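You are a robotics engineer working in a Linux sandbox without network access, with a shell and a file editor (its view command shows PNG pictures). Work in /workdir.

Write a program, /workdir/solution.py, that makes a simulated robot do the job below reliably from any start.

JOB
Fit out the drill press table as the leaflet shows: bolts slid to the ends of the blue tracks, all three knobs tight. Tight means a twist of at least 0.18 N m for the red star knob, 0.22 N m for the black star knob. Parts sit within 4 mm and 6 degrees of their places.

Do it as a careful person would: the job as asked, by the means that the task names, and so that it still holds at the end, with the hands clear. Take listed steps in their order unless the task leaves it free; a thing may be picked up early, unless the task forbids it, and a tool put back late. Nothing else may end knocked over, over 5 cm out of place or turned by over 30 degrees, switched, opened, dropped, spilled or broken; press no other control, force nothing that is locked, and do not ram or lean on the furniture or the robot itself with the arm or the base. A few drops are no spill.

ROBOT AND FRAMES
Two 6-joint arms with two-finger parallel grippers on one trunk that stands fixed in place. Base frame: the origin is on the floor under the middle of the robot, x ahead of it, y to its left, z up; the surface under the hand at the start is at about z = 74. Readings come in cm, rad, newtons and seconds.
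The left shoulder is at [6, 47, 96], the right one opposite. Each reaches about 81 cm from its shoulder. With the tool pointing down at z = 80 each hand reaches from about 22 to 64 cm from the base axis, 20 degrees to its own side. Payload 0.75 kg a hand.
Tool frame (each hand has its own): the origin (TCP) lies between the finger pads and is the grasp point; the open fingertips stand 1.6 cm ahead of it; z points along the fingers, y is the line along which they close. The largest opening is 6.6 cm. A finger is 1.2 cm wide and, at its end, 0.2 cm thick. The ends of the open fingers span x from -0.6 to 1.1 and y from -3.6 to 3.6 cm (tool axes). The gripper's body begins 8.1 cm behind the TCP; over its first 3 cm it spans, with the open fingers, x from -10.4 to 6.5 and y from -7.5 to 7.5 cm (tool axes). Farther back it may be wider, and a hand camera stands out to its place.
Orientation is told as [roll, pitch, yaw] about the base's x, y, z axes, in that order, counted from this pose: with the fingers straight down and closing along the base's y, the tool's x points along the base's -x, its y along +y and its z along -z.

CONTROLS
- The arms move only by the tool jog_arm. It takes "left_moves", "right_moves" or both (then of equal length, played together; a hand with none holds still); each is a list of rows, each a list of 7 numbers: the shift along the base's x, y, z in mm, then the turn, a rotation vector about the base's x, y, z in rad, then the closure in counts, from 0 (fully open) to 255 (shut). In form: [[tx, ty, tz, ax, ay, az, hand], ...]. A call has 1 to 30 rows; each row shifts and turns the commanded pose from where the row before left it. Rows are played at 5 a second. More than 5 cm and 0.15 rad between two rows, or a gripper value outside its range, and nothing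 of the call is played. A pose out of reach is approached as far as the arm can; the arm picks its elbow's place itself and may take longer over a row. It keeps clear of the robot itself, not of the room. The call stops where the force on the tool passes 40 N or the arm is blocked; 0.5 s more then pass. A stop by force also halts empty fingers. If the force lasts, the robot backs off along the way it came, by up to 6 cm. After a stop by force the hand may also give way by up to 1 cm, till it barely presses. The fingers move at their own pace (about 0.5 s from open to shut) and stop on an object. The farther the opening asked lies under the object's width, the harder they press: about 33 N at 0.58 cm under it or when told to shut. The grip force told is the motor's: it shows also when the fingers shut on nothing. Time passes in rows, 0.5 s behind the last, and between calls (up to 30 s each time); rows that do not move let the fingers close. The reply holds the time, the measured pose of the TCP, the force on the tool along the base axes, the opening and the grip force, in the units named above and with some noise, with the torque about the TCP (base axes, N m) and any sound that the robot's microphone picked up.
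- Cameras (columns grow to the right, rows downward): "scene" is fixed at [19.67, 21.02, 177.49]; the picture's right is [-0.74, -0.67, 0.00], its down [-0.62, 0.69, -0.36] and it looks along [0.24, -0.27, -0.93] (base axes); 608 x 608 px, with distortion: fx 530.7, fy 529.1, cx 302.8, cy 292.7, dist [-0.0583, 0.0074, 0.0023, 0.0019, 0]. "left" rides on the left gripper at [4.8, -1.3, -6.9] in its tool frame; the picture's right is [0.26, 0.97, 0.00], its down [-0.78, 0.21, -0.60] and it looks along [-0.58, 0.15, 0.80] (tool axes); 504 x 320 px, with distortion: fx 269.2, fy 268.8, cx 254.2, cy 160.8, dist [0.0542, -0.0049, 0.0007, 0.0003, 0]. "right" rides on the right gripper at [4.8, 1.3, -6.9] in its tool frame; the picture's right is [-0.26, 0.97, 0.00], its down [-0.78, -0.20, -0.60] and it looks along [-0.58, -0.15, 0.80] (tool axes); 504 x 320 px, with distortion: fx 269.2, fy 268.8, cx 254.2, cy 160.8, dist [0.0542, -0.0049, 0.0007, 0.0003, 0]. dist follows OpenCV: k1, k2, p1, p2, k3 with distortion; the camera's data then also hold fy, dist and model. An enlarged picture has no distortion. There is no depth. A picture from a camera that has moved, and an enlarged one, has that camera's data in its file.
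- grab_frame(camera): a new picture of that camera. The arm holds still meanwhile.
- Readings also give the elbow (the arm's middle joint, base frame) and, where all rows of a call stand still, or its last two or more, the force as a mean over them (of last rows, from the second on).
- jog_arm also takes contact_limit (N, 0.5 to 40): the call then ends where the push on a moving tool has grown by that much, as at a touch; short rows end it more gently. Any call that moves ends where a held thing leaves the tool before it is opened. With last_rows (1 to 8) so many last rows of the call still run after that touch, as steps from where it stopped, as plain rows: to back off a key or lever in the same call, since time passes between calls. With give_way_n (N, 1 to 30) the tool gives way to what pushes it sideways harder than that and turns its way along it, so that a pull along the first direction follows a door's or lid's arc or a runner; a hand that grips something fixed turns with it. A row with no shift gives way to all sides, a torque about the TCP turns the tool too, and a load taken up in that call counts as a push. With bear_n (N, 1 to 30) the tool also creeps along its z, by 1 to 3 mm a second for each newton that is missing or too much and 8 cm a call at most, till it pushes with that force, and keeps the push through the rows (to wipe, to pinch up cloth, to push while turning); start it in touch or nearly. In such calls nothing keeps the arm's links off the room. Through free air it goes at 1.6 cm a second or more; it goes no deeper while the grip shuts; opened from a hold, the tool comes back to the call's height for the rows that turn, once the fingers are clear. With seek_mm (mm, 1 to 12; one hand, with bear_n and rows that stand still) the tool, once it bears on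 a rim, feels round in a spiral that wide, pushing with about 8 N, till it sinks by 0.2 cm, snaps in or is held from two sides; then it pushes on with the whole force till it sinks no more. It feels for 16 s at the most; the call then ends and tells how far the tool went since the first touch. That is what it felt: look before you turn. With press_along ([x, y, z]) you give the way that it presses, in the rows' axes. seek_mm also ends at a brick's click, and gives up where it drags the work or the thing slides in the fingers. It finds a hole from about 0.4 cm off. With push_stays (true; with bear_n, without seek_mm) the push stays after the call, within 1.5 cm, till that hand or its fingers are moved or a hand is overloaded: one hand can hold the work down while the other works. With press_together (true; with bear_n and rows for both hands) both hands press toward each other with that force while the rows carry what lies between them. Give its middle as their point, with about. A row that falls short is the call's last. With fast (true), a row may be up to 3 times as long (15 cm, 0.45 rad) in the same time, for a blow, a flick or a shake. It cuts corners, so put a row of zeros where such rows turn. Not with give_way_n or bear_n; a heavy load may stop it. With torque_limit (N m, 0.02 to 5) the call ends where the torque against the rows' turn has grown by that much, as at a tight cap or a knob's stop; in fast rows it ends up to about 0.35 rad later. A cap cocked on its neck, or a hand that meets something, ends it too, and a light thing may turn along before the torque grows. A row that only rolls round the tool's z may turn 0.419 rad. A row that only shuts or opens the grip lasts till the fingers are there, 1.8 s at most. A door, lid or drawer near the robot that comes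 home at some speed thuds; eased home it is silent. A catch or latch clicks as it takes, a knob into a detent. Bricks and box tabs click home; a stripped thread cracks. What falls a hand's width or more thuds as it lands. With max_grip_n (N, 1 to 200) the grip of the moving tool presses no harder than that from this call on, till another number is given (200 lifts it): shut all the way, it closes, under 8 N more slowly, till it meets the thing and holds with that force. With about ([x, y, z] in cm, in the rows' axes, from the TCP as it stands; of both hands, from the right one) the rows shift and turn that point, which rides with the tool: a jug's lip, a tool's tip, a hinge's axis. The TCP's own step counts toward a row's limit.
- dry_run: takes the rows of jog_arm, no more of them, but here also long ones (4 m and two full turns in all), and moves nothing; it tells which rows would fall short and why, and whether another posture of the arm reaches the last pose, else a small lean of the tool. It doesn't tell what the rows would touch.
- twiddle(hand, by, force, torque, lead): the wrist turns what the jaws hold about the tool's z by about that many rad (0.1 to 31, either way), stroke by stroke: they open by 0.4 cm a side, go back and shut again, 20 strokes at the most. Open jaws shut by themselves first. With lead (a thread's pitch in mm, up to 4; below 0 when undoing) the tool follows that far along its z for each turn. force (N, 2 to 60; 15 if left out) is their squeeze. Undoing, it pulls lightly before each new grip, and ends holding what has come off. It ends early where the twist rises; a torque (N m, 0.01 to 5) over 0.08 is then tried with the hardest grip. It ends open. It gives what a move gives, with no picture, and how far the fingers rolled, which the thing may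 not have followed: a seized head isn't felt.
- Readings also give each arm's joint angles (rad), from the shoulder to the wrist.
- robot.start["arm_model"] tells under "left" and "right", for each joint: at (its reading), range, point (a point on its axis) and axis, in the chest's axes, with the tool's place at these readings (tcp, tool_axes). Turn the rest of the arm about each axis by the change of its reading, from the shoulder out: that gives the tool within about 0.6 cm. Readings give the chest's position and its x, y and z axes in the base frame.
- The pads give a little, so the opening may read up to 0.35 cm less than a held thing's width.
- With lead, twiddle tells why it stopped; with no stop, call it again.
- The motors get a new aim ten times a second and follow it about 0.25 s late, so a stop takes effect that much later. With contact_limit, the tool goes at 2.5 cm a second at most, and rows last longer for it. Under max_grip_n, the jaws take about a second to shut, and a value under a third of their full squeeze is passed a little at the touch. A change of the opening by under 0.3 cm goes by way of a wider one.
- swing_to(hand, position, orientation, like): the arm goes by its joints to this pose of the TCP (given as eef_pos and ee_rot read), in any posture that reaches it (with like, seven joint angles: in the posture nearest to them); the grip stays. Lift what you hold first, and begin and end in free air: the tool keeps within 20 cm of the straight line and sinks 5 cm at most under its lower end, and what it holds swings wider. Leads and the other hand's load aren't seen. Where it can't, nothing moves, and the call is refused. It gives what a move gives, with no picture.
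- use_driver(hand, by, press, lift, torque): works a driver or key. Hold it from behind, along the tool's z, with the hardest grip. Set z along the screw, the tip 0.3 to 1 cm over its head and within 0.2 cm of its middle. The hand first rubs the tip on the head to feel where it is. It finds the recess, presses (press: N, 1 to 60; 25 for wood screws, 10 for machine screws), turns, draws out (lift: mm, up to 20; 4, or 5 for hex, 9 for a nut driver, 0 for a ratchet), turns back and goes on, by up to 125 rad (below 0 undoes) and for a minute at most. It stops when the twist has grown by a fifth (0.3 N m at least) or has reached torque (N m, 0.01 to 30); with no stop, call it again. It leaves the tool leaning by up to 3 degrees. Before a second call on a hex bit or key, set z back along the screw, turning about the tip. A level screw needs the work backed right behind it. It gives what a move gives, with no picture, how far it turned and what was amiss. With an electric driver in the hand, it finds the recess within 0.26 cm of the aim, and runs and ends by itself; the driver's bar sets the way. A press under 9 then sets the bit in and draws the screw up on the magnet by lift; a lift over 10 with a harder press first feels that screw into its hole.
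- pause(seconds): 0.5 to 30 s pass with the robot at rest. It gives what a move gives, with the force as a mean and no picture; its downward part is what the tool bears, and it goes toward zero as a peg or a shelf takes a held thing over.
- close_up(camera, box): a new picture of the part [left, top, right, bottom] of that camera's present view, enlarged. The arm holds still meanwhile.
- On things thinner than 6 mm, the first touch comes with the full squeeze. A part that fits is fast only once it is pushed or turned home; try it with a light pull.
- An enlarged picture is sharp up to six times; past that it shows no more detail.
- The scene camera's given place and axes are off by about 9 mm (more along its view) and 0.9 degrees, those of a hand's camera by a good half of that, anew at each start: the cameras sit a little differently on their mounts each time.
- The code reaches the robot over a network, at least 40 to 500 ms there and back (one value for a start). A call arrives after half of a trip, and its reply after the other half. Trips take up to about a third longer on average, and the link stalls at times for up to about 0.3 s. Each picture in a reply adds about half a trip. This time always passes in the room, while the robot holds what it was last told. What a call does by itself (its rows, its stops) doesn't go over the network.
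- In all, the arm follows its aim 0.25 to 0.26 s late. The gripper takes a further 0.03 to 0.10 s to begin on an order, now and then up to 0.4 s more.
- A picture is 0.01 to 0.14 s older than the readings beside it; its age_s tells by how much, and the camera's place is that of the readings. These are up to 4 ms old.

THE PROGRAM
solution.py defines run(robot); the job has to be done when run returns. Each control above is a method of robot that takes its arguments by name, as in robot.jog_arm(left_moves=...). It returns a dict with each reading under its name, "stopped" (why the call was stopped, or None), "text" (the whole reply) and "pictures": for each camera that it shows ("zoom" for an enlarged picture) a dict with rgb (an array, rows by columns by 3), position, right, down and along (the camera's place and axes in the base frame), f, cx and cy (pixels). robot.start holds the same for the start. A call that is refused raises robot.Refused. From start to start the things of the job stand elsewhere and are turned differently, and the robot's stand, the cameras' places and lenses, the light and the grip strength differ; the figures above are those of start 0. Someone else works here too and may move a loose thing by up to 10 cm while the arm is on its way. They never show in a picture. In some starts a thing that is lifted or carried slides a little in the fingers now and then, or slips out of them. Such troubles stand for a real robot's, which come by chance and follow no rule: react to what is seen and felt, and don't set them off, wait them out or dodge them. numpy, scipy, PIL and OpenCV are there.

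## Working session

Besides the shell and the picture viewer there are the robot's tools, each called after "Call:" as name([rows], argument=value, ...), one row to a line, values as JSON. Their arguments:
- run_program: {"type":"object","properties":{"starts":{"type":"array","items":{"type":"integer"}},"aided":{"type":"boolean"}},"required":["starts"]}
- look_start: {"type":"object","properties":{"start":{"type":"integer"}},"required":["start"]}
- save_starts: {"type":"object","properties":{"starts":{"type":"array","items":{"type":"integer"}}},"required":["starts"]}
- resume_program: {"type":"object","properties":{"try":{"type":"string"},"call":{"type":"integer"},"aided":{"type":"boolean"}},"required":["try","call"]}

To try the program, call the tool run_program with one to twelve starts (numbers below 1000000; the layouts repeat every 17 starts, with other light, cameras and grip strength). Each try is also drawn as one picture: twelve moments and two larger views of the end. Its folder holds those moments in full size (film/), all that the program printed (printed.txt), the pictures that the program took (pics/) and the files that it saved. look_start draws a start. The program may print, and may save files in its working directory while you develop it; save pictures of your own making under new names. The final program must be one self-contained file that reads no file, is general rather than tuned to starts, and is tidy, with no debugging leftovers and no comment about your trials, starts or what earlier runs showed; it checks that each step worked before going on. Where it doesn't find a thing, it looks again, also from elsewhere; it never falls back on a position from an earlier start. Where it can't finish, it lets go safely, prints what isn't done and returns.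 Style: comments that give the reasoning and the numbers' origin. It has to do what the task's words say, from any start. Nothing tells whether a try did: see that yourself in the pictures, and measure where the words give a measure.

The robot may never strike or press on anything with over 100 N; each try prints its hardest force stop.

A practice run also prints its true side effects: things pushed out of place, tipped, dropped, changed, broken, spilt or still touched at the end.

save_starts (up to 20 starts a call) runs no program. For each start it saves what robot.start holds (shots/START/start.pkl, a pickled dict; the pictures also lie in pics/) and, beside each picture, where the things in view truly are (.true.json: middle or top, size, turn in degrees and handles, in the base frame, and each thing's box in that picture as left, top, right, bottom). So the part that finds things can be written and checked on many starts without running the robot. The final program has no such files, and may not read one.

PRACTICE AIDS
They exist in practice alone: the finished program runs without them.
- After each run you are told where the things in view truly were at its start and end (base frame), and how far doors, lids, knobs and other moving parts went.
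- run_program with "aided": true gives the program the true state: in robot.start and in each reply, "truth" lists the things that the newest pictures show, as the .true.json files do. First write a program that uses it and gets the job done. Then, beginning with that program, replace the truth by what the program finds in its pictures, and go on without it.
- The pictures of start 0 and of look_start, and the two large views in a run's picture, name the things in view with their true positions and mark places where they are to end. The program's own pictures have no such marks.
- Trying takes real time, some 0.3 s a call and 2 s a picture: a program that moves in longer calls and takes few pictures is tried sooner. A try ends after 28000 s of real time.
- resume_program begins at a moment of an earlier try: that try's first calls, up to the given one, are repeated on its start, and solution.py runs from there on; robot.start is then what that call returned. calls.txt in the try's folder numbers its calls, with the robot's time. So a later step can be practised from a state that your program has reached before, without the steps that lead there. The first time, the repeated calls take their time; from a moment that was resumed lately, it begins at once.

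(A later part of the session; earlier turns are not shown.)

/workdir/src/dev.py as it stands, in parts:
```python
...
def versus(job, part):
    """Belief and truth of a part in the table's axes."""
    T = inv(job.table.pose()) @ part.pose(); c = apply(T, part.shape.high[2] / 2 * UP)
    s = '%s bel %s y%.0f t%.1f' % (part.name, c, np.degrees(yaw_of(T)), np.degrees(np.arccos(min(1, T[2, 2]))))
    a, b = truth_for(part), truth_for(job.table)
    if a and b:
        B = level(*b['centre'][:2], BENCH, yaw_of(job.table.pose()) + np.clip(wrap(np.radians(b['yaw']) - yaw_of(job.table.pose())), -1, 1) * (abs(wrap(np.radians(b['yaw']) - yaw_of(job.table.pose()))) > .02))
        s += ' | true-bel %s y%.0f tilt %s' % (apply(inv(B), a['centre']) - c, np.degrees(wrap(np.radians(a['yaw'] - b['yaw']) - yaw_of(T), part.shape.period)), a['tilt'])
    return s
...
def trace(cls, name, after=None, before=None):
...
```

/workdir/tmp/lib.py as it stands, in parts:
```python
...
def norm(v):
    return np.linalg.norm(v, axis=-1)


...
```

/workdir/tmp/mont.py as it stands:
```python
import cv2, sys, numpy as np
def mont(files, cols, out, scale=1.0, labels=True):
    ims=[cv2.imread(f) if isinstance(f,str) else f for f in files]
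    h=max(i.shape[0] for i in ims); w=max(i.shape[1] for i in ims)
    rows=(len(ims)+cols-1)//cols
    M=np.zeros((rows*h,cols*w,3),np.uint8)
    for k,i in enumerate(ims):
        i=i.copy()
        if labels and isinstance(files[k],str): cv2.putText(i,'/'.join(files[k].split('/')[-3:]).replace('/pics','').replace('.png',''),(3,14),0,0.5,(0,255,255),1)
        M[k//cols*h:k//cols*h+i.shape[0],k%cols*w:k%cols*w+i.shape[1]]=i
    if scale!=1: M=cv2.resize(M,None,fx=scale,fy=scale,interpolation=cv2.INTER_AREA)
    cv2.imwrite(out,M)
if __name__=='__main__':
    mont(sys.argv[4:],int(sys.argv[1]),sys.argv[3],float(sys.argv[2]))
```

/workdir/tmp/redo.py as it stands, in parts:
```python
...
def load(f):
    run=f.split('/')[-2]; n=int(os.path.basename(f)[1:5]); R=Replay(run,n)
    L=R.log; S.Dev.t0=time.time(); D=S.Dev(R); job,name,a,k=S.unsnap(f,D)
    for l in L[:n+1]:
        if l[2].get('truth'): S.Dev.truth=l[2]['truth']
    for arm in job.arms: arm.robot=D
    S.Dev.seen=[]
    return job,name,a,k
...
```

Call:
run_program(starts=[18,41,19,22,26,17,3,4], aided=true)

```text
start 18: the program ran to its end; ended at 1573 s after 681 calls; force stops 0; side effects: none; picture: runs/012_start18/film.png
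truly, at the start (base frame, cm): drill press table middle [45.1, 10.4, 75.2], turned 169.0 degrees; square insert middle [53.2, 28.5, 74.7], turned 107.0 degrees; cherry fence middle [38.7, 37.9, 76.8], turned -86.0 degrees; stop block middle [54.7, 37.3, 75.9], turned 148.0 degrees; track bolt middle [48.4, -19.2, 77.2], turned -88.0 degrees; wide washer middle [48.8, -29.2, 76.3], turned -88.0 degrees; track bolt middle [48.6, -24.2, 77.2], turned -88.0 degrees; wide washer middle [48.9, -34.2, 76.3], turned -88.0 degrees; red star knob middle [61.7, -34.3, 75.1], turned 94.0 degrees; black star knob middle [29.5, -15.7, 75.1], turned -152.0 degrees; black star knob middle [37.6, -17.5, 75.1], turned -134.0 degrees; hardware board middle [48.7, -26.7, 75.1], turned -88.0 degrees
truly, at the end (base frame, cm): drill press table middle [36.5, -0.3, 75.2], turned 170.0 degrees; square insert middle [36.7, 0.9, 75.7], turned -9.0 degrees; cherry fence middle [35.5, -6.5, 79.2], turned 171.0 degrees; stop block middle [33.0, -6.0, 79.3], turned -9.0 degrees; wide washer middle [44.9, -8.1, 80.1], turned -39.0 degrees; red star knob middle [33.1, -6.1, 82.3], turned 88.0 degrees; black star knob middle [26.1, -4.8, 81.3], turned -163.0 degrees; black star knob middle [44.8, -8.0, 81.3], turned -161.0 degrees; oak tool handle middle [49.5, -85.6, 80.5], turned -90.0 degrees; maple tool handle middle [49.5, -91.2, 80.5], turned -90.0 degrees
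Trying again: the insert is not where it was.
Trying again: the table is not where it was.
Trying again: the table is not where it was.
end; pictures 116 cpu 291 real 1782

start 41: the program ran to its end; ended at 1655 s after 629 calls; force stops 2, the hardest at 40 N; side effects: none; picture: runs/012_start41/film.png
truly, at the start (base frame, cm): drill press table middle [53.5, 0.0, 75.2], turned -91.0 degrees; square insert middle [56.0, 41.4, 74.7], turned 128.0 degrees; cherry fence middle [46.3, 20.2, 76.8], turned -170.0 degrees; stop block middle [63.9, 32.2, 75.9], turned 177.0 degrees; track bolt middle [54.0, -21.5, 77.2], turned -72.0 degrees; wide washer middle [57.1, -31.0, 76.3], turned -72.0 degrees; track bolt middle [55.5, -26.2, 77.2], turned -72.0 degrees; wide washer middle [58.6, -35.7, 76.3], turned -72.0 degrees; red star knob middle [40.5, -17.9, 75.1], turned -91.0 degrees; black star knob middle [42.1, -35.0, 75.1], turned -133.0 degrees; black star knob middle [30.6, -30.0, 75.1], turned 142.0 degrees; hardware board middle [56.3, -28.6, 75.1], turned -72.0 degrees
truly, at the end (base frame, cm): drill press table middle [36.2, -2.3, 75.2], turned -91.0 degrees; square insert middle [35.0, -2.2, 75.7], turned -1.0 degrees; cherry fence middle [41.1, -2.5, 79.2], turned -95.0 degrees; stop block middle [63.9, 32.2, 75.9], turned 177.0 degrees; track bolt middle [42.0, 7.0, 78.3], turned -91.0 degrees; wide washer middle [41.3, 5.2, 80.1], turned 3.0 degrees; wide washer middle [58.7, -35.7, 76.3], turned -72.0 degrees; red star knob middle [40.4, -21.5, 75.1], turned -91.0 degrees; black star knob middle [30.6, -30.0, 75.1], turned 142.0 degrees; hardware board middle [56.4, -28.6, 75.1], turned -72.0 degrees; fence leaflet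 middle [79.2, -8.4, 87.3], turned -89.0 degrees
Trying again: the fence is not to be seen.
Trying again: the fence is not to be seen.
Trying again: the fence is not where it was.
Trying again: the washer is not to be made out in the hand.
Trying again: the washer is not to be made out in the hand.
Trying again: the washer is not to be made out in the hand.
Trying again: the washer is not to be made out in the hand.
Lost('the table is not where it was') at run:2159 run:2019 do:2013 attempt:2002 fit_part:1980 fit_plain:1917 inspect:1580 spot:1289
end; pictures 255 cpu 833 real 2274

start 19: the program ran to its end; ended at 654 s after 334 calls; force stops 0; side effects: none; picture: runs/012_start19/film.png
truly, at the start (base frame, cm): drill press table middle [49.2, 22.6, 75.2], turned 100.0 degrees; square insert middle [60.9, 50.2, 74.7], turned 161.0 degrees; cherry fence middle [40.9, 59.8, 76.8], turned -109.0 degrees; stop block middle [30.0, 32.7, 75.9], turned 53.0 degrees; track bolt middle [42.4, -3.6, 77.2], turned -110.0 degrees; wide washer middle [39.0, -13.0, 76.3], turned -110.0 degrees; track bolt middle [40.7, -8.3, 77.2], turned -110.0 degrees; wide washer middle [37.3, -17.7, 76.3], turned -110.0 degrees; red star knob middle [26.6, -28.7, 75.1], turned -161.0 degrees; black star knob middle [33.3, 6.1, 75.1], turned -82.0 degrees; black star knob middle [53.9, -6.4, 75.1], turned 71.0 degrees; hardware board middle [39.8, -10.7, 75.1], turned -110.0 degrees; fence leaflet middle [76.5, 7.3, 87.3], turned -90.0 degrees
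truly, at the end (base frame, cm): drill press table middle [47.6, 18.4, 75.2], turned 101.0 degrees; square insert middle [48.8, 18.6, 75.7], turned -169.0 degrees; cherry fence middle [41.8, 17.3, 79.2], turned 100.0 degrees; stop block middle [30.0, 32.7, 75.9], turned 53.0 degrees; wide washer middle [40.2, 26.6, 80.1], turned -156.0 degrees; wide washer middle [37.3, -17.7, 76.3], turned -110.0 degrees; red star knob middle [26.6, -28.7, 75.1], turned -161.0 degrees; black star knob middle [33.3, 6.1, 75.1], turned -82.0 degrees; black star knob middle [53.9, -6.4, 75.1], turned 71.0 degrees; oak tool handle middle [44.5, -70.6, 80.5], turned -90.0 degrees; maple tool handle middle [44.5, -76.2, 80.5], turned -90.0 degrees; ebony tool handle middle [44.5, -81.8, 80.5], turned -90.0 degrees; drying board middle [44.5, -79.0, 74.8], turned -90.0 degrees; padauk tool handle middle [44.5, -87.4, 80.5], turned -90.0 degrees
Trying again: the washer is not where it was.
Failed('the washer is not to be seen') at run:2159 run:2019 do:2013 attempt:2007 recover:1997 find:1282
end; pictures 145 cpu 234 real 1051

start 22: the program ran to its end; ended at 522 s after 234 calls; force stops 0; side effects: dt fence is still touched; dt fence does not stay where it was left; picture: runs/012_start22/film.png
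truly, at the start (base frame, cm): drill press table middle [55.0, -4.1, 75.2], turned -94.0 degrees; square insert middle [50.4, 34.4, 74.7], turned -140.0 degrees; cherry fence middle [41.4, 18.0, 76.8], turned -8.0 degrees; stop block middle [60.4, 21.8, 75.9], turned -163.0 degrees; track bolt middle [46.7, -23.3, 77.2], turned -90.0 degrees; wide washer middle [46.7, -33.3, 76.3], turned -90.0 degrees; track bolt middle [46.7, -28.3, 77.2], turned -90.0 degrees; wide washer middle [46.7, -38.3, 76.3], turned -90.0 degrees; red star knob middle [36.0, -9.6, 75.1], turned -38.0 degrees; black star knob middle [38.1, -40.7, 75.1], turned 111.0 degrees; black star knob middle [45.0, -44.6, 75.1], turned 6.0 degrees; hardware board middle [46.7, -30.8, 75.1], turned -90.0 degrees
truly, at the end (base frame, cm): drill press table middle [33.0, -1.6, 75.2], turned -95.0 degrees; square insert middle [31.8, -1.4, 75.7], turned 175.0 degrees; cherry fence middle [39.2, -1.9, 83.8], turned -95.0 degrees; stop block middle [60.4, 21.8, 75.9], turned -163.0 degrees; wide washer middle [46.7, -33.3, 76.3], turned -90.0 degrees; wide washer middle [46.7, -38.3, 76.3], turned -90.0 degrees; red star knob middle [39.1, -23.0, 75.1], turned -94.0 degrees; black star knob middle [38.1, -40.7, 75.1], turned 111.0 degrees; black star knob middle [45.0, -44.6, 75.1], turned 6.0 degrees; hardware board middle [46.7, -30.8, 75.1], turned -90.0 degrees; fence leaflet middle [78.8, -3.9, 87.3], turned -91.0 degrees; oak tool handle middle [49.5, -90.6, 80.5], turned -90.0 degrees; maple tool handle middle [49.5, -96.2, 80.5], turned -90.0 degrees
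Trying again: the table is not where it was.
Trying again: the table is not where it was.
Trying again: the table is not where it was.
Trying again: the table is not where it was.
Lost('the table is not where it was') at run:2159 run:2019 do:2013 attempt:2002 fit_part:1980 fit_plain:1915 lower:1542 watch:1517 spot:1289
end; pictures 59 cpu 169 real 826

start 26: the program ran to its end; ended at 311 s after 128 calls; force stops 0; side effects: dt bolt1 is still touched; picture: runs/012_start26/film.png
truly, at the start (base frame, cm): drill press table middle [45.0, 3.9, 75.2], turned 58.0 degrees; square insert middle [32.8, 25.8, 74.7], turned 72.0 degrees; cherry fence middle [53.4, 27.5, 76.8], turned -5.0 degrees; stop block middle [55.0, 41.9, 75.9], turned 5.0 degrees; track bolt middle [55.9, -18.5, 77.2], turned -91.0 degrees; wide washer middle [55.6, -28.5, 76.3], turned -91.0 degrees; track bolt middle [55.8, -23.5, 77.2], turned -91.0 degrees; wide washer middle [55.5, -33.5, 76.3], turned -91.0 degrees; red star knob middle [39.0, -27.3, 75.1], turned -67.0 degrees; black star knob middle [45.9, -29.6, 75.1], turned -5.0 degrees; black star knob middle [44.3, -39.9, 75.1], turned 148.0 degrees; hardware board middle [55.7, -26.0, 75.1], turned -91.0 degrees; fence leaflet middle [76.5, -8.0, 87.3], turned -80.0 degrees
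truly, at the end (base frame, cm): drill press table middle [37.5, -5.0, 75.2], turned 58.0 degrees; square insert middle [32.8, 25.8, 74.7], turned 72.0 degrees; cherry fence middle [53.4, 27.5, 76.8], turned -5.0 degrees; stop block middle [55.0, 41.9, 75.9], turned 5.0 degrees; track bolt middle [37.4, 6.4, 78.3], turned -123.0 degrees; wide washer middle [55.4, -28.6, 76.3], turned -90.0 degrees; track bolt middle [42.3, -19.2, 78.8], turned -122.0 degrees; wide washer middle [55.4, -33.6, 76.3], turned -90.0 degrees; red star knob middle [39.0, -27.3, 75.1], turned -67.0 degrees; black star knob middle [45.9, -29.6, 75.1], turned -5.0 degrees; black star knob middle [44.3, -39.9, 75.1], turned 148.0 degrees; hardware board middle [55.5, -26.1, 75.1], turned -90.0 degrees; fence leaflet middle [76.5, -8.0, 87.3], turned -80.0 degrees
Trying again: the table is not where it was.
Trying again: the table is not where it was.
Trying again: the table is not where it was.
Trying again: the table is not where it was.
Lost('the table is not where it was') at run:2159 run:2019 do:2013 attempt:2002 fit_part:1980 fit_bolt:1901 feed:1873 watch:1517 spot:1289
end; pictures 41 cpu 109 real 566

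start 17: the program ran to its end; ended at 1207 s after 615 calls; force stops 6, the hardest at 40 N; side effects: dt table is still touched; dt insert is still touched; picture: runs/012_start17/film.png
truly, at the start (base frame, cm): drill press table middle [50.6, 2.0, 75.2], turned 98.0 degrees; square insert middle [49.4, 42.8, 74.7], turned -101.0 degrees; cherry fence middle [52.8, 25.4, 76.8], turned 1.0 degrees; stop block middle [35.6, 36.4, 75.9], turned -108.0 degrees; track bolt middle [43.7, -24.2, 77.2], turned -73.0 degrees; wide washer middle [46.6, -33.7, 76.3], turned -73.0 degrees; track bolt middle [45.2, -29.0, 77.2], turned -73.0 degrees; wide washer middle [48.1, -38.5, 76.3], turned -73.0 degrees; red star knob middle [71.0, -31.1, 75.1], turned 85.0 degrees; black star knob middle [55.3, -27.5, 75.1], turned 0.0 degrees; black star knob middle [33.1, -37.7, 75.1], turned -88.0 degrees; hardware board middle [45.9, -31.3, 75.1], turned -73.0 degrees
truly, at the end (base frame, cm): drill press table middle [50.6, 0.8, 75.2], turned 98.0 degrees; square insert middle [51.9, 1.1, 77.0], turned 99.0 degrees; cherry fence middle [52.8, 25.4, 76.8], turned 1.0 degrees; stop block middle [35.6, 36.4, 75.9], turned -108.0 degrees; track bolt middle [43.1, 9.3, 78.3], turned -82.0 degrees; wide washer middle [46.6, -33.7, 76.3], turned -72.0 degrees; track bolt middle [45.9, -9.5, 78.3], turned 99.0 degrees; wide washer middle [48.1, -38.5, 76.3], turned -72.0 degrees; red star knob middle [71.0, -31.1, 75.1], turned 85.0 degrees; black star knob middle [55.3, -27.5, 75.1], turned 0.0 degrees; black star knob middle [33.1, -37.7, 75.1], turned -88.0 degrees; fence leaflet middle [81.0, -3.9, 87.3], turned -88.0 degrees; hardware board middle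 [45.8, -31.4, 75.1], turned -72.0 degrees; oak tool handle middle [49.5, -85.6, 80.5], turned -90.0 degrees; maple tool handle middle [49.5, -91.2, 80.5], turned -90.0 degrees
Trying again: the insert does not go into its place.
Trying again: the insert does not go into its place.
Trying again: the insert does not go into its place.
Trying again: the insert does not go into its place.
Failed('the insert does not go into its place') at run:2159 run:2019 do:2013 attempt:2002 fit_part:1980 fit_plain:1915 lower:1553
end; pictures 117 cpu 369 real 1515

start 3: the program ran to its end; ended at 692 s after 353 calls; force stops 0; side effects: dt insert is still touched; picture: runs/012_start3/film.png
truly, at the start (base frame, cm): drill press table middle [47.8, 10.3, 75.2], turned -109.0 degrees; square insert middle [36.5, 49.5, 74.7], turned 48.0 degrees; cherry fence middle [54.6, 34.8, 76.8], turned -165.0 degrees; stop block middle [51.7, 47.0, 75.9], turned 110.0 degrees; track bolt middle [52.5, -10.5, 77.2], turned -90.0 degrees; wide washer middle [52.5, -20.5, 76.3], turned -90.0 degrees; track bolt middle [52.5, -15.5, 77.2], turned -90.0 degrees; wide washer middle [52.5, -25.5, 76.3], turned -90.0 degrees; red star knob middle [43.5, -28.8, 75.1], turned -26.0 degrees; black star knob middle [69.5, -23.9, 75.1], turned 111.0 degrees; black star knob middle [31.0, -17.9, 75.1], turned -41.0 degrees; hardware board middle [52.5, -18.0, 75.1], turned -90.0 degrees
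truly, at the end (base frame, cm): drill press table middle [35.3, -13.9, 75.2], turned -107.0 degrees; square insert middle [28.7, 7.0, 74.7], turned -18.0 degrees; cherry fence middle [53.6, 35.8, 76.8], turned 161.0 degrees; stop block middle [51.7, 47.0, 75.9], turned 110.0 degrees; track bolt middle [44.0, -6.7, 78.3], turned -109.0 degrees; wide washer middle [52.3, -20.5, 76.3], turned -89.0 degrees; track bolt middle [38.4, -24.9, 78.3], turned -110.0 degrees; wide washer middle [52.4, -25.5, 76.3], turned -89.0 degrees; red star knob middle [45.7, -31.0, 75.1], turned -49.0 degrees; black star knob middle [69.5, -23.9, 75.1], turned 111.0 degrees; black star knob middle [28.7, -28.4, 75.1], turned -78.0 degrees; hardware board middle [52.3, -18.0, 75.1], turned -89.0 degrees; oak tool handle middle [49.5, -75.6, 80.5], turned -90.0 degrees; maple tool handle middle [49.5, -81.2, 80.5], turned -90.0 degrees; ebony tool handle middle [49.5, -86.8, 80.5], turned -90.0 degrees; drying board middle [49.5, -84.0, 74.8], turned -90.0 degrees
Trying again: the bolt does not slide to the end of its track.
Trying again: the insert is not to be made out in the hand.
Lost('the insert is not where it was') at run:2159 run:2019 do:2013 attempt:2007 recover:1995 park:1324 travel:1358 follow:976 play:944
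end; pictures 73 cpu 167 real 888

start 4: the program ran to its end; ended at 555 s after 288 calls; force stops 0; side effects: none; picture: runs/012_start4/film.png
truly, at the start (base frame, cm): drill press table middle [53.7, 12.9, 75.2], turned 100.0 degrees; square insert middle [39.7, 46.7, 74.7], turned -169.0 degrees; cherry fence middle [47.3, 33.9, 76.8], turned -7.0 degrees; stop block middle [56.1, 52.3, 75.9], turned -62.0 degrees; track bolt middle [51.0, -9.2, 77.2], turned -94.0 degrees; wide washer middle [50.3, -19.1, 76.3], turned -94.0 degrees; track bolt middle [50.6, -14.1, 77.2], turned -94.0 degrees; wide washer middle [49.9, -24.1, 76.3], turned -94.0 degrees; red star knob middle [62.1, -23.9, 75.1], turned 44.0 degrees; black star knob middle [31.5, -23.2, 75.1], turned -90.0 degrees; black star knob middle [35.7, -32.1, 75.1], turned 33.0 degrees; hardware board middle [50.4, -16.6, 75.1], turned -94.0 degrees
truly, at the end (base frame, cm): drill press table middle [31.0, -2.2, 75.2], turned 98.0 degrees; square insert middle [39.7, 46.7, 74.7], turned -169.0 degrees; cherry fence middle [47.3, 33.9, 76.8], turned -7.0 degrees; stop block middle [56.1, 52.3, 75.9], turned -62.0 degrees; track bolt middle [23.6, 6.4, 78.3], turned -82.0 degrees; wide washer middle [50.2, -19.0, 76.3], turned -94.0 degrees; track bolt middle [46.8, -11.9, 75.5], turned 13.0 degrees; wide washer middle [49.9, -24.0, 76.3], turned -94.0 degrees; red star knob middle [62.1, -23.9, 75.1], turned 44.0 degrees; black star knob middle [31.5, -23.2, 75.1], turned -90.0 degrees; black star knob middle [35.7, -32.1, 75.1], turned 33.0 degrees; maple tool handle middle [49.5, -81.2, 80.5], turned -90.0 degrees; ebony tool handle middle [49.5, -86.8, 80.5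], turned -90.0 degrees; drying board middle [49.5, -84.0, 74.8], turned -90.0 degrees; padauk tool handle middle [49.5, -92.4, 80.5], turned -90.0 degrees
Trying again: the bolt is not where it was.
Trying again: the bolt is not where it was.
Failed('the bolt is not to be seen') at run:2159 run:2019 do:2013 attempt:2007 recover:1997 find:1282
end; pictures 129 cpu 249 real 1024
```

```bash
cd /workdir; grep -n "stroke\|tighten\|regrip\|inspect.*knob\|recover\|#" runs/012_start18/trace.txt | sed 's/black knob bel/b/; s/red knob bel/r/; s/  */ /g; s/true-bel//' | cut -c1-170 | sed -n '1,62p'
```

```text
32:[157 t335] recover Lost('the insert is not where it was')
59:[309 t627] stroke True q6 2.61 tw 0.14 [8. 9. 8.] [-5. -8. 8. -3. -0. 10.] [-0.09 -0.02 0.59]
60:[312 t634] regrip [-0.09 -0.02 0.46] b [-9.44 6.22 7.8 ] y83 t1.3 |  [-0.1 -0.09 0.1 ] y1 tilt 0 ['table 0.72 0.76', 'black 0.67 0.71']
61:[320 t660] stroke True q6 2.62 tw 0.06 [-7. -6. 3.] [ -3. -2. -11. -1. 3. 5.] [-0.1 -0.28 0.43]
62:[323 t666] regrip [-0.13 -0.06 0.35] b [-9.4 6.26 7.7 ] y144 t1.3 |  [-0.03 0.01 0.1 ] y0 tilt 0 ['table 0.77', 'black 0.68 0.70']
63:[332 t692] stroke True q6 2.61 tw 0.08 [-3. -3. 4.] [-2. -2. -7. -0. 3. 9.] [-0.14 -0.08 0.31]
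64:[335 t698] regrip [-0.11 -0.02 0.26] b [-9.42 6.23 7.6 ] y-156 t1.3 |  [-0.02 0.02 0.1 ] y0 tilt 0 ['table 0.79', 'black 0.68 0.68']
65:[343 t722] stroke True q6 2.61 tw 0.14 [14. 13. 8.] [-0. -7. 3. 1. -4. 8.] [-0.11 0. 0.18]
66:[346 t728] regrip [-0.11 -0.01 0.14] b [-9.42 6.21 7.49] y-97 t1.2 |  [-0.03 0.02 0.11] y1 tilt 0 ['table 0.75 0.76', 'black 0.67 0.72']
67:[354 t754] stroke True q6 2.62 tw 0.11 [-4. -3. 4.] [-3. -3. 6. -1. -9. 5.] [-0.07 -0.03 0.1 ]
68:[357 t760] regrip [-0.12 -0.02 0.05] b [-9.42 6.23 7.4 ] y-36 t1.4 |  [-0.04 -0. 0.1 ] y0 tilt 0 ['table 0.78', 'black 0.70 0.69']
69:[362 t780] stroke True q6 2.61 tw 0.06 [14. 14. 7.] [-3. -3. 5. -5. -7. 7.] [-0.09 0.16 -0.02]
70:[365 t787] regrip [-0.1 0.15 -0.04] b [-9.43 6.06 7.3 ] y24 t1.2 |  [-0.01 0.07 0.1 ] y-0 tilt 0 ['table 0.77', 'black 0.70 0.69']
71:[371 t809] stroke True q6 2.61 tw 0.12 [-1. -0. 3.] [-4. -1. 4. 2. -8. 9.] [-0.09 0.03 -0.08]
72:[374 t815] regrip [-0.1 -0.05 -0.12] b [-9.44 6.26 7.23] y91 t1.4 |  [-0.13 -0.07 0.07] y1 tilt 0 ['table 0.75 0.75', 'black 0.76']
73: #379 jog_arm stopped in row 30 (right hand): the torque grew by the amount asked; the commanded pose is now the measured one
74:[379 t836] stroke False q6 1.24 tw -0.23 [-5. -3. -2.] [0. 0. 0. 0. 0. 0.] [-0.3 -0.03 -0.15]
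75:[380 t837] tighten q6 1.234 tw 0.04 [-1. -1. -2.] [ 1. -0. 1. -2. -1. 23.] gap 3.56
76:[381 t839] tighten q6 1.244 tw 0.21 [-8. -7. -2.] [-0. 1. -1. -0. 1. 33.] gap 3.56
77:[382 t840] tighten q6 1.262 tw 0.20 [-15. -15. -4.] [ 0. -1. 1. -1. -2. 35.] gap 3.56
78:[383 t841] tighten q6 1.282 tw 0.23 [-16. -16. -4.] [-0. -1. 3. 0. -4. 35.] gap 3.56
79:[384 t842] tighten q6 1.300 tw 0.19 [-15. -16. -4.] [-0. -2. 3. -0. -4. 37.] gap 3.56
80:[385 t844] tighten q6 1.320 tw 0.29 [-8. -8. -3.] [-1. -1. 2. 1. -2. 37.] gap 3.56
81:[386 t845] tighten q6 1.339 tw 0.26 [-6. -8. -2.] [-1. -2. 4. 1. -4. 38.] gap 3.56
82:[387 t846] tighten q6 1.362 tw 0.31 [-6. -6. -1.] [-1. -3. 5. 2. -6. 35.] gap 3.56
83:[388 t847] tighten q6 1.380 tw 0.37 [9. 7. 2.] [-2. -1. 3. 4. -3. 37.] gap 3.56
84:[389 t849] tighten q6 1.402 tw 0.33 [4. 2. 0.] [-2. -0. 1. 5. -2. 35.] gap 3.56
85:[390 t850] tighten q6 1.416 tw 0.32 [-7. -8. -1.] [-2. -1. 3. 6. -4. 41.] gap 3.56
86:[391 t851] tighten q6 1.436 tw 0.38 [-7. -6. -1.] [-3. -1. 2. 6. -3. 41.] gap 3.56
87:[392 t852] tighten q6 1.454 tw 0.37 [-4. -5. -0.] [-2. -0. 1. 5. -2. 43.] gap 3.56
88:[393 t854] tighten q6 1.472 tw 0.36 [4. 4. 2.] [-2. -1. 3. 4. -4. 45.] gap 3.56
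89:[394 t855] tighten q6 1.495 tw 0.42 [ 4. 3. -1.] [-2. 0. -0. 6. -1. 41.] gap 3.56
90:[399 t862] inspect True [-0.06 -0.01 -0.01] b [-9.46 6.21 7.32] y-152 t0.2 |  [-0.12 -0.03 -0.02] y0 tilt 0 <black 0.70 0.69, table 0.75 0.75, black 0.76, table 0.89, 
95:[419 t906] stroke True q6 2.61 tw 0.12 [-1. -1. 9.] [ 1. 2. 5. -0. -1. 10.] [0.1 0.11 0.54]
96:[422 t912] regrip [-0.05 0.04 0.59] b [9.54 6.17 7.93] y43 t1.7 |  [-0.08 0.06 -0.03] y0 tilt 0 ['table 0.83', 'black 0.56 0.58']
97:[428 t931] stroke True q6 2.61 tw 0.08 [-1. -1. 7.] [ 3. -3. -2. 1. 4. 13.] [0.1 0.03 0.43]
98:[431 t937] regrip [-0.06 0.01 0.45] b [9.56 6.2 7.79] y104 t1.4 |  [-0.1 0.03 0.01] y1 tilt 0 ['table 0.83', 'black 0.60 0.62']
99:[437 t958] stroke True q6 2.61 tw 0.15 [-1. -4. 6.] [ 6. -4. -1. 3. -3. 16.] [-0.01 -0. 0.36]
100:[438 t959] tighten q6 2.624 tw 0.17 [-0. 0. 9.] [ 6. -4. -2. 2. -0. 20.] gap 3.54
101:[439 t960] tighten q6 2.647 tw 0.15 [-0. -1. 8.] [ 6. -5. -1. 1. 2. 17.] gap 3.54
102:[440 t962] tighten q6 2.667 tw 0.10 [-3. -7. 5.] [ 6. -5. -1. 1. 2. 17.] gap 3.54
103:[441 t963] tighten q6 2.689 tw 0.08 [-3. -7. 5.] [ 6. -5. -2. 1. 3. 15.] gap 3.54
104:[442 t964] tighten q6 2.710 tw 0.07 [-3. -8. 5.] [ 5. -6. -1. 1. 1. 14.] gap 3.54
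105:[443 t966] tighten q6 2.730 tw 0.07 [-3. -7. 7.] [ 6. -6. -1. 1. 2. 14.] gap 3.54
106:[444 t967] stroke True q6 2.62 tw -0.12 [ -7. -14. 2.] [ 7. -6. -9. -5. 8. -0.] [0.02 0.11 0.32]
107:[447 t973] regrip [-0.02 0.02 0.34] b [9.52 6.2 7.67] y162 t1.3 |  [-0.17 0.11 0.03] y0 tilt 0 ['table 0.86', 'black 0.65 0.68']
108:[453 t994] stroke True q6 2.61 tw 0.07 [ -6. -11. 7.] [ 2. -9. -3. -2. -0. 12.] [-0.08 0.26 0.22]
109:[456 t1000] regrip [-0.09 0.07 0.24] b [9.59 6.13 7.57] y-136 t1.8 |  [-0.14 0.12 0.03] y0 tilt 0 ['table 0.85', 'black 0.61 0.62']
110:[461 t1020] stroke True q6 2.61 tw 0.02 [-3. -7. 6.] [ 5. -11. 0. -2. -3. 19.] [-0.04 0.26 0.15]
111:[464 t1026] regrip [-0.1 0.07 0.14] b [9.59 6.13 7.47] y-76 t1.8 |  [-0.06 0.16 0.03] y-0 tilt 0 ['table 0.85', 'black 0.59 0.63']
112:[470 t1045] stroke True q6 2.61 tw 0.03 [1. 0. 6.] [ 9. -10. 7. 1. 3. 18.] [0.03 0.2 0.01]
113:[473 t1051] regrip [-0.07 0.04 0.04] b [9.57 6.17 7.37] y-17 t1.6 |  [-0.04 0.14 0.03] y-0 tilt 0 ['table 0.86', 'black 0.70 0.72']
114:[477 t1069] stroke True q6 2.60 tw 0.11 [-1. -1. 5.] [10. -8. 1. -6. 3. 28.] [-0. 0.12 -0.05]
115:[480 t1075] regrip [-0.03 0.01 -0.02] b [9.53 6.19 7.31] y49 t1.7 |  [-0.1 0.1 -0.01] y1 tilt 0 ['table 0.88', 'black 0.74 0.74']
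116: #489 jog_arm stopped in row 5 (right hand): the torque grew by the amount asked; the commanded pose is now the measured one
117:[489 t1099] stroke False q6 1.78 tw -0.31 [2. 5. 2.] [0. 0. 0. 0. 0. 0.] [-0.21 0.08 -0.15]
118:[490 t1100] tighten q6 1.775 tw -0.13 [-4. -7. -3.] [ 0. -0. 1. -0. -2. 24.] gap 3.52
119:[491 t1102] tighten q6 1.785 tw 0.17 [1. 2. 1.] [-3. -1. 1. 8. -2. 35.] gap 3.52
120:[492 t1103] tighten q6 1.792 tw 0.37 [-2. -3. -1.] [-3. -0. 1. 8. -2. 47.] gap 3.52
121:[493 t1104] tighten q6 1.814 tw 0.30 [ -5. -10. -2.] [-3. -1. 2. 9. -3. 46.] gap 3.52
122:[494 t1106] tighten q6 1.832 tw 0.32 [-1. -3. -1.] [-4. -1. 3. 10. -4. 47.] gap 3.52
123:[495 t1107] tighten q6 1.847 tw 0.39 [-2. -4. -1.] [-4. -1. 2. 10. -3. 52.] gap 3.52
```

```bash
cd /workdir; grep -n "stroke\|tighten\|inspect\|recover\|#" runs/012_start18/trace.txt | sed 's/black knob bel/b/; s/red knob bel/r/; s/  */ /g; s/true-bel//' | cut -c1-130 | awk -F: '$1>123' | cut -d: -f2- | head -50; python3 - <<'E'
import pickle,numpy as np
L=pickle.load(open('/workdir/runs/012_start18/log.pkl','rb'))
for i in list(range(371,397))+list(range(484,505)):
    n,kw,d=L[i]
    if 'truth' in d and n in('grab_frame','close_up') : print(i,[(t['name'][:5],t['yaw']) for t in d['truth'] if 'table' in t['name'] or 'black' in t['name']])
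print(L[380][2].keys())
print([ (t['name'],t['yaw']) for t in L[380][2]['truth']])
E
```

```text
[496 t1108] tighten q6 1.871 tw 0.41 [-1. -4. -0.] [-4. -1. 2. 10. -3. 49.] gap 3.52
[501 t1116] inspect True [ 0.02 -0.06 -0.04] b [9.5 6.26 7.28] y147 t0.3 |  [0.01 0.01 0.02] y-0 tilt 0 <black 0.70 0.72, tabl
[537 t1189] inspect True [ 0.04 -0.01 0. ] stop block bel [2.53 6.31 5.26] y-180 t0.2 |  [ 0.05 -0.18 0.04] y-0 tilt 0 <table 
[559 t1244] stroke True q6 2.62 tw 0.03 [-2. -4. 4.] [-0. -8. 5. 1. 2. 5.] [-0.03 -0.06 0.59]
[570 t1276] stroke True q6 2.62 tw 0.04 [-0. -0. 7.] [-2. -4. -2. -2. 1. 5.] [-0.06 -0.07 0.48]
[577 t1302] stroke True q6 2.62 tw 0.00 [-6. -7. 5.] [-1. -5. -1. 2. 1. 5.] [ 0.07 -0.18 0.38]
[585 t1329] stroke True q6 2.62 tw 0.08 [ -7. -10. 4.] [-6. -8. 5. 0. -5. 3.] [-0.05 -0.19 0.31]
[592 t1355] stroke True q6 2.63 tw 0.04 [ -8. -11. 6.] [ -7. -10. 7. 3. -0. -3.] [-0.13 -0.28 0.18]
[601 t1384] stroke True q6 2.63 tw 0.06 [-3. -4. 8.] [ -8. -11. 5. -1. -7. -4.] [-0.11 -0.33 0.16]
[604 t1390] recover Lost('the table is not where it was')
[624 t1447] stroke True q6 2.61 tw 0.16 [ 5. 7. 10.] [ -3. -13. 12. -1. 3. 9.] [-0.01 -0.15 -0.01]
[625 t1448] tighten q6 2.633 tw 0.10 [-1. -1. 8.] [ -4. -12. 10. 0. 4. 9.] gap 2.64
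[626 t1449] tighten q6 2.656 tw 0.11 [-1. -2. 7.] [ -4. -12. 10. -0. 5. 5.] gap 2.64
[627 t1451] tighten q6 2.677 tw 0.14 [3. 3. 8.] [ -3. -12. 10. -1. 5. 5.] gap 2.64
[628 t1452] tighten q6 2.698 tw 0.16 [-0. -0. 7.] [ -3. -13. 11. -0. 3. 3.] gap 2.64
[629 t1453] tighten q6 2.721 tw 0.13 [-1. -1. 8.] [ -3. -13. 11. -1. 3. 1.] gap 2.64
[630 t1454] tighten q6 2.739 tw 0.12 [4. 6. 7.] [ -3. -12. 11. -1. 4. 2.] gap 2.64
[631 t1456] tighten q6 2.757 tw 0.14 [ 5. 6. 10.] [ -3. -12. 11. -2. 4. 5.] gap 2.64
[632 t1457] tighten q6 2.782 tw 0.03 [ -7. -11. 4.] [ -3. -14. 13. -1. 0. 0.] gap 2.64
[633 t1458] stroke True q6 2.63 tw -0.16 [-10. -12. 3.] [ -6. -16. 4. -2. 2. -13.] [-0. -0.15 -0.02]
[642 t1489] stroke True q6 2.63 tw 0.09 [-1. -3. 6.] [ -7. -10. 6. 2. 1. -2.] [-0.01 -0.16 0.03]
[645 t1495] recover Lost('the table is not where it was')
 #665 jog_arm stopped in row 8 (right hand): the torque grew by the amount asked; the commanded pose is now the measured one
[665 t1546] stroke False q6 0.44 tw -0.38 [-1. -2. 0.] [0. 0. 0. 0. 0. 0.] [ 0.03 -0.02 -0.05]
[666 t1547] tighten q6 0.432 tw -0.06 [-6. -9. -0.] [-0. 1. -1. 1. 1. 23.] gap 2.59
[667 t1549] tighten q6 0.437 tw 0.19 [-2. -5. 0.] [-1. 0. -0. 2. 0. 38.] gap 2.59
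[668 t1550] tighten q6 0.445 tw 0.27 [ -5. -10. 0.] [-2. -0. 1. 4. -1. 50.] gap 2.59
[669 t1551] tighten q6 0.473 tw 0.31 [ 1. -1. 2.] [-2. -2. 3. 6. -4. 42.] gap 2.59
[670 t1552] tighten q6 0.482 tw 0.39 [0. 1. 3.] [-2. -0. 0. 4. -1. 53.] gap 2.59
[671 t1554] tighten q6 0.510 tw 0.31 [ 1. -1. 2.] [-3. -0. 1. 8. -2. 45.] gap 2.59
[672 t1555] tighten q6 0.525 tw 0.42 [1. 1. 3.] [-2. -1. 2. 6. -4. 50.] gap 2.59
[677 t1561] inspect True [-0.06 -0.02 -0.06] r [2.44 6.25 8.2 ] y-143 t0.4 |  [-0.08 0.05 0.1 ] y1 tilt 0 <table 0.88, red k 0
374 [('drill', 170.0), ('black', -152.0), ('black', 82.0)]
501 [('drill', 170.0), ('black', -163.0), ('black', -162.0)]
dict_keys(['stopped', 't', 'left_eef_pos', 'left_ee_rot', 'left_force', 'left_mean force', 'left_torque', 'left_finger_gap', 'left_gripper_force', 'left_joint angles', 'left_elbow', 'right_eef_pos', 'right_ee_rot', 'right_force', 'right_mean force', 'right_torque', 'right_finger_gap', 'right_gripper_force', 'right_joint angles', 'right_elbow', "right joints allow a turn about the tool's z of", 'chest position', 'chest axes', 'truth'])
[('drill press table', 170.0), ('square insert', -9.0), ('cherry fence', 171.0), ('stop block', 148.0), ('track bolt', -10.0), ('wide washer', -47.0), ('track bolt', -16.0), ('wide washer', -39.0), ('red star knob', 94.0), ('black star knob', -152.0), ('black star knob', -148.0), ('hardware board', -88.0), ('fence leaflet', -90.0)]
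```

View /workdir/runs/012_start18/film.png

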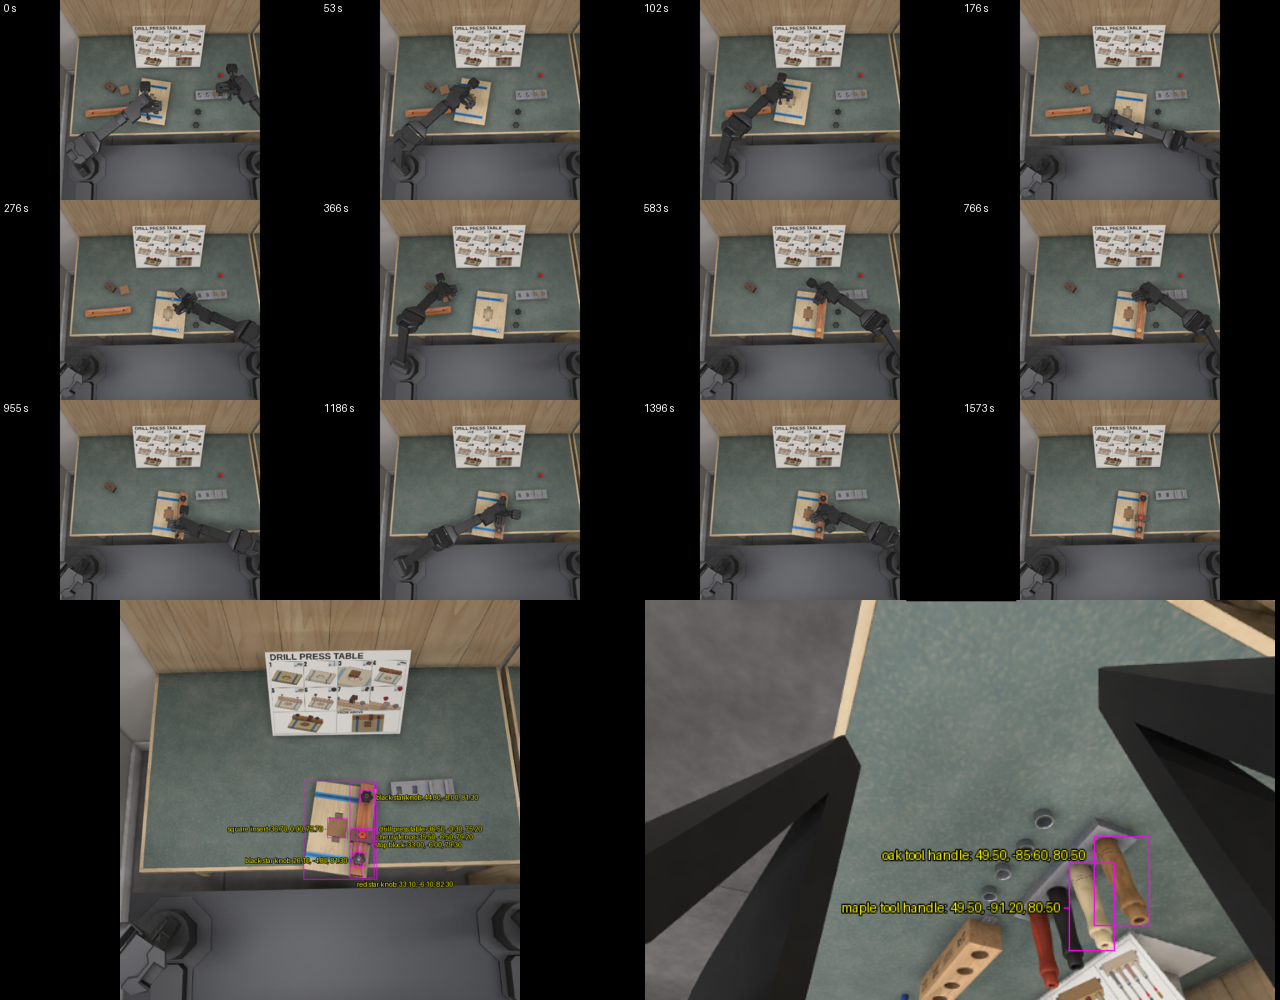

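```bash
cd /workdir; cat > tmp/tw.py <<'E'
import pickle,numpy as np,sys
from scipy.spatial.transform import Rotation as R
L=pickle.load(open('/workdir/runs/%s/log.pkl'%sys.argv[1],'rb'))
out=[]
for i,(n,kw,d) in enumerate(L):
    if n=='jog_arm':
        s='left' if 'left_moves' in kw else 'right'; rows=np.array(kw[s+'_moves'])
        if 'torque_limit' in kw or (len(rows)<6 and 0.01<np.linalg.norm(rows[:,3:6].sum(0))<0.06 and abs(rows[:,:3]).max()<0.3 and d[s+'_finger_gap']<4 and rows[0,6]==255 and not rows[-2:,:6].any()):
            z=-R.from_euler('xyz',d[s+'_ee_rot']).as_matrix()[:,2]
            out.append('%s%.2f:%.2f'%('\nS' if 'torque_limit' in kw and d['stopped'] else 's' if 'torque_limit' in kw else '',d[s+'_joint angles'][6],-np.dot(d[s+'_torque'],z)))
print(' '.join(out))
E
python3 tmp/tw.py 012_start18; cat > tmp/tr.sh <<'E'
#!/bin/bash
# tr.sh run from to : compact trace
grep -v "confirm" /workdir/runs/$1/trace.txt | awk -v a=$2 -v b=$3 '{n=$1; gsub(/[\[#]/,"",n); if (n+0>=a && n+0<=b) print}' | sed 's/  */ /g; s/\[ /[/g; s/true-bel //; s/ \]/]/g' | cut -c1-${4:-200}
E
chmod +x tmp/tr.sh; for s in 18 41 19 22 26 17 3 4; do echo "== $s"; grep "confirm" runs/012_start$s/trace.txt | head -12 | awk '{printf "%s:%s ", substr($2,1,3), $NF}'; echo; grep "survey\|recover" runs/012_start$s/trace.txt | cut -c1-130; done
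```

```text
s2.61:0.13 s1.30:0.04 s2.62:0.07 s1.29:0.11 s2.61:0.07 s1.29:0.11 s2.62:0.13 s1.40:0.07 s2.62:0.10 s1.30:0.09 s2.62:0.05 s1.29:0.09 s2.61:0.12 
S1.24:-0.22 1.23:0.05 1.24:0.22 1.26:0.22 1.28:0.25 1.30:0.21 1.32:0.31 1.34:0.28 1.36:0.33 1.38:0.37 1.40:0.33 1.42:0.33 1.44:0.39 1.46:0.38 1.47:0.36 1.50:0.43 s2.62:0.13 s1.40:0.16 s2.61:0.08 s1.29:0.12 s2.61:0.15 2.62:0.16 2.65:0.14 2.67:0.10 2.69:0.08 2.71:0.08 2.73:0.08 s2.62:-0.11 s1.40:0.14 s2.62:0.07 s1.29:0.04 s2.61:0.02 s1.29:0.05 s2.61:0.02 s1.39:0.14 s2.60:0.11 s1.27:0.15 
S1.78:-0.31 1.78:-0.12 1.78:0.17 1.79:0.38 1.81:0.31 1.83:0.33 1.85:0.40 1.87:0.42 s2.62:0.03 s1.41:0.06 s2.62:0.04 s1.41:0.10 s2.62:-0.00 s1.31:0.07 s2.62:0.09 s1.41:0.02 s2.63:0.05 s1.42:0.03 s2.63:0.05 s2.61:0.15 2.63:0.10 2.66:0.11 2.68:0.14 2.70:0.16 2.72:0.13 2.74:0.12 2.76:0.13 2.78:0.04 s2.62:-0.16 s1.30:0.05 s2.62:0.09 
S0.44:-0.37 0.43:-0.05 0.44:0.20 0.45:0.28 0.47:0.32 0.48:0.38 0.51:0.32 0.52:0.41
== 18
lea:1.41 lea:1.38 lea:0.00 lea:0.00 tab:1.64 har:1.63 fen:1.59 ins:1.95 sto:1.84 bla:1.74 bla:1.53 red:1.82 
[30 t82] survey tab 0.4/0 har 0.4/-0 fen 0.4/0 ins 0.4/-0 sto 0.5/-0 bla 0.4/-1 bla 0.3/0 red 0.4/-1 leaf True off [  3  10 -11  -
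[157 t335] recover Lost('the insert is not where it was')
[604 t1390] recover Lost('the table is not where it was')
[645 t1495] recover Lost('the table is not where it was')
== 41
lea:1.24 lea:1.25 lea:0.00 lea:0.00 tab:1.55 har:1.66 fen:0.00 fen:0.00 fen:0.00 fen:0.00 ins:1.92 sto:1.92 
[89 t329] recover Failed('the fence is not to be seen')
[171 t655] recover Failed('the fence is not to be seen')
[200 t744] recover Lost('the fence is not where it was')
[265 t939] survey tab 0.4/-1 har 0.6/-1 fen 0.4/-1 ins 0.6/-0 sto 0.7/-1 bla 0.8/-0 bla 0.7/-1 red 0.5/-1 leaf True off [ 14  -3  
[510 t1415] recover Failed('the washer is not to be made out in the hand')
[526 t1455] recover Failed('the washer is not to be made out in the hand')
[548 t1501] recover Failed('the washer is not to be made out in the hand')
[570 t1547] recover Failed('the washer is not to be made out in the hand')
== 19
lea:0.92 lea:1.23 lea:0.00 lea:0.00 tab:1.78 har:1.58 fen:1.47 ins:1.94 sto:1.55 bla:1.81 bla:1.54 red:1.82 
[30 t80] survey tab 0.5/0 har 0.5/-0 fen 0.4/0 ins 0.4/0 sto 0.4/-0 bla 0.5/0 bla 0.5/-0 red 0.4/-1 leaf True off [ -4   6 -10  18
[227 t474] recover Lost('the washer is not where it was')
[334 t643] Failed('the washer is not to be seen') at run:2159 run:2019 do:2013 attempt:2007 recover:1997 find:1282
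== 22
lea:1.48 tab:1.52 har:1.65 fen:1.54 ins:1.94 sto:1.83 bla:1.75 bla:1.47 red:1.64 tab:1.38 tab:0.00 tab:0.00 
[31 t77] survey tab 0.4/-1 har 0.4/-0 fen 0.3/-1 ins 0.5/-1 sto 0.6/-0 bla 0.5/-1 bla 0.5/-19 red 0.3/-1 leaf True off [  3   0  -
[198 t391] recover Lost('the table is not where it was')
[207 t423] recover Lost('the table is not where it was')
[216 t456] recover Lost('the table is not where it was')
[225 t488] recover Lost('the table is not where it was')
== 26
lea:1.22 lea:1.24 lea:0.00 lea:0.00 tab:1.61 har:1.70 fen:1.62 ins:1.66 sto:1.81 bla:1.79 bla:1.78 red:1.79 
[30 t80] survey tab 0.4/-0 har 0.3/-1 fen 0.4/-0 ins 0.3/-1 sto 0.5/-0 bla 0.3/-0 bla 0.4/-0 red 0.3/-1 leaf True off [  9   1  -5
[91 t204] recover Lost('the table is not where it was')
[100 t231] recover Lost('the table is not where it was')
[110 t258] recover Lost('the table is not where it was')
[119 t285] recover Lost('the table is not where it was')
== 17
lea:1.24 lea:1.24 lea:0.00 lea:0.00 tab:1.56 har:1.64 fen:1.45 ins:1.76 sto:0.00 sto:0.00 sto:0.00 bla:1.82 
[38 t100] survey tab 0.1/-0 har 0.2/-0 fen 0.3/0 ins 0.4/0 bla 0.2/-1 red 0.2/-1 leaf True off [ 21   1   1 -49 -33 -69] [  3  -1 
[315 t615] recover Failed('the insert does not go into its place')
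[397 t774] recover Failed('the insert does not go into its place')
[477 t926] recover Failed('the insert does not go into its place')
[552 t1072] recover Failed('the insert does not go into its place')
== 3
lea:1.35 lea:1.34 lea:0.00 lea:0.00 tab:1.64 har:1.59 fen:1.48 ins:1.95 sto:1.84 bla:1.86 bla:0.00 bla:0.00 
[33 t88] survey tab 0.9/-0 har 0.8/-0 fen 0.9/-0 ins 0.9/0 sto 0.9/-0 bla 0.7/-1 red 0.6/0 leaf True off [ -9   0  -9  32 -39  75]
[264 t529] recover Failed('the bolt does not slide to the end of its track')
[352 t688] recover Failed('the insert is not to be made out in the hand')
[353 t692] Lost('the insert is not where it was') at run:2159 run:2019 do:2013 attempt:2007 recover:1995 park:1324 travel:1358 fol
== 4
lea:1.24 lea:1.25 lea:0.00 lea:0.00 tab:1.55 har:1.67 fen:1.42 fen:1.66 ins:1.81 sto:1.78 bla:0.00 bla:0.00 
[45 t103] survey tab 0.7/-0 har 0.7/0 fen 0.7/0 ins 0.7/-0 sto 0.6/0 leaf True off [  1   4  -9  -6 -23 -10] [-14  -9   4  52 -47 
[189 t365] recover Lost('the bolt is not where it was')
[206 t401] recover Lost('the bolt is not where it was')
[288 t541] Failed('the bolt is not to be seen') at run:2159 run:2019 do:2013 attempt:2007 recover:1997 find:1282
```

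```bash
cd /workdir; tmp/tr.sh 012_start26 80 100; tmp/tr.sh 012_start22 185 207; ls runs/012_start26/o009* runs/012_start22/o019* runs/012_start18/o060* runs/012_start18/o015*; python3 tmp/mont.py 3 0.8 tmp/m.png runs/012_start26/o0091* runs/012_start22/o0198* runs/012_start18/o0604* runs/012_start18/o0157* runs/012_start19/o0227* runs/012_start41/o0510*
```

```text
[86 t196] grasp right bolt True gap 0.59 lean 0 miss [0.06 0.09 0.05] <hardw 0.85, bolt 0.78, hardw 0.85, bolt 0.72 0.73>
[88 t200] watch miss [-0.16 4.24 4.18] [-0. 0. 0.] hand [-0. 0.02 -0.16] F [-0. -1. 3.] [0.13 -0.09 -0.15] y1 tilt 0 <bolt 0.78, table 0.84>
[91 t204] recover Lost('the table is not where it was')
[97 t227] watch miss [-0.02 4.08 4.02] [0. 0. -0.] hand [0.01 0.02 -0.19] F [2. 2. 6.] [0.16 -0.15 -0.19] y0 tilt 1 <bolt 0.84, table 0.44 0.45, bolt 0.83, table 0.79>
[100 t231] recover Lost('the table is not where it was')
[186 t363] inspect True [-0.03 -0.03 0.04] insert bel [-0.04 -1.23 1.74] y90 t0.4 | [-0.05 0.01 -0.04] y0 tilt 0 <table 0.57 0.57, inser 0.85>
[194 t381] grasp left fence True gap 3.94 lean 10 miss [-0.12 0.02 0.04] <fence 0.92, fence 0.98>
[196 t386] watch miss [-0.15 -0.16 7.84] [-1. 0. -0.] hand [0.05 -0.01 -0.04] F [-22. 30. -6.] [-0.17 -0.01 -0.04] y0 tilt 1 <fence 0.87, table 0.54 0.62>
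[198 t391] recover Lost('the table is not where it was')
[205 t419] watch miss [-0.38 -0.28 7.74] [-1. 0. -0.] hand [0.05 -0.01 -0.04] F [-19. 28. -3.] [-0.22 -0.02 -0.04] y0 tilt 1 <fence 0.90, table 0.44 0.48, fence 0.88, table 0.56 0.60>
[207 t423] recover Lost('the table is not where it was')
runs/012_start18/o0150_6.jpg
runs/012_start18/o0155_7.jpg
runs/012_start18/o0157_8.jpg
runs/012_start18/o0604_7.jpg
runs/012_start22/o0191_7.jpg
runs/012_start22/o0196_8.jpg
runs/012_start22/o0198_9.jpg
runs/012_start26/o0091_1.jpg
runs/012_start26/o0097_2.jpg
```

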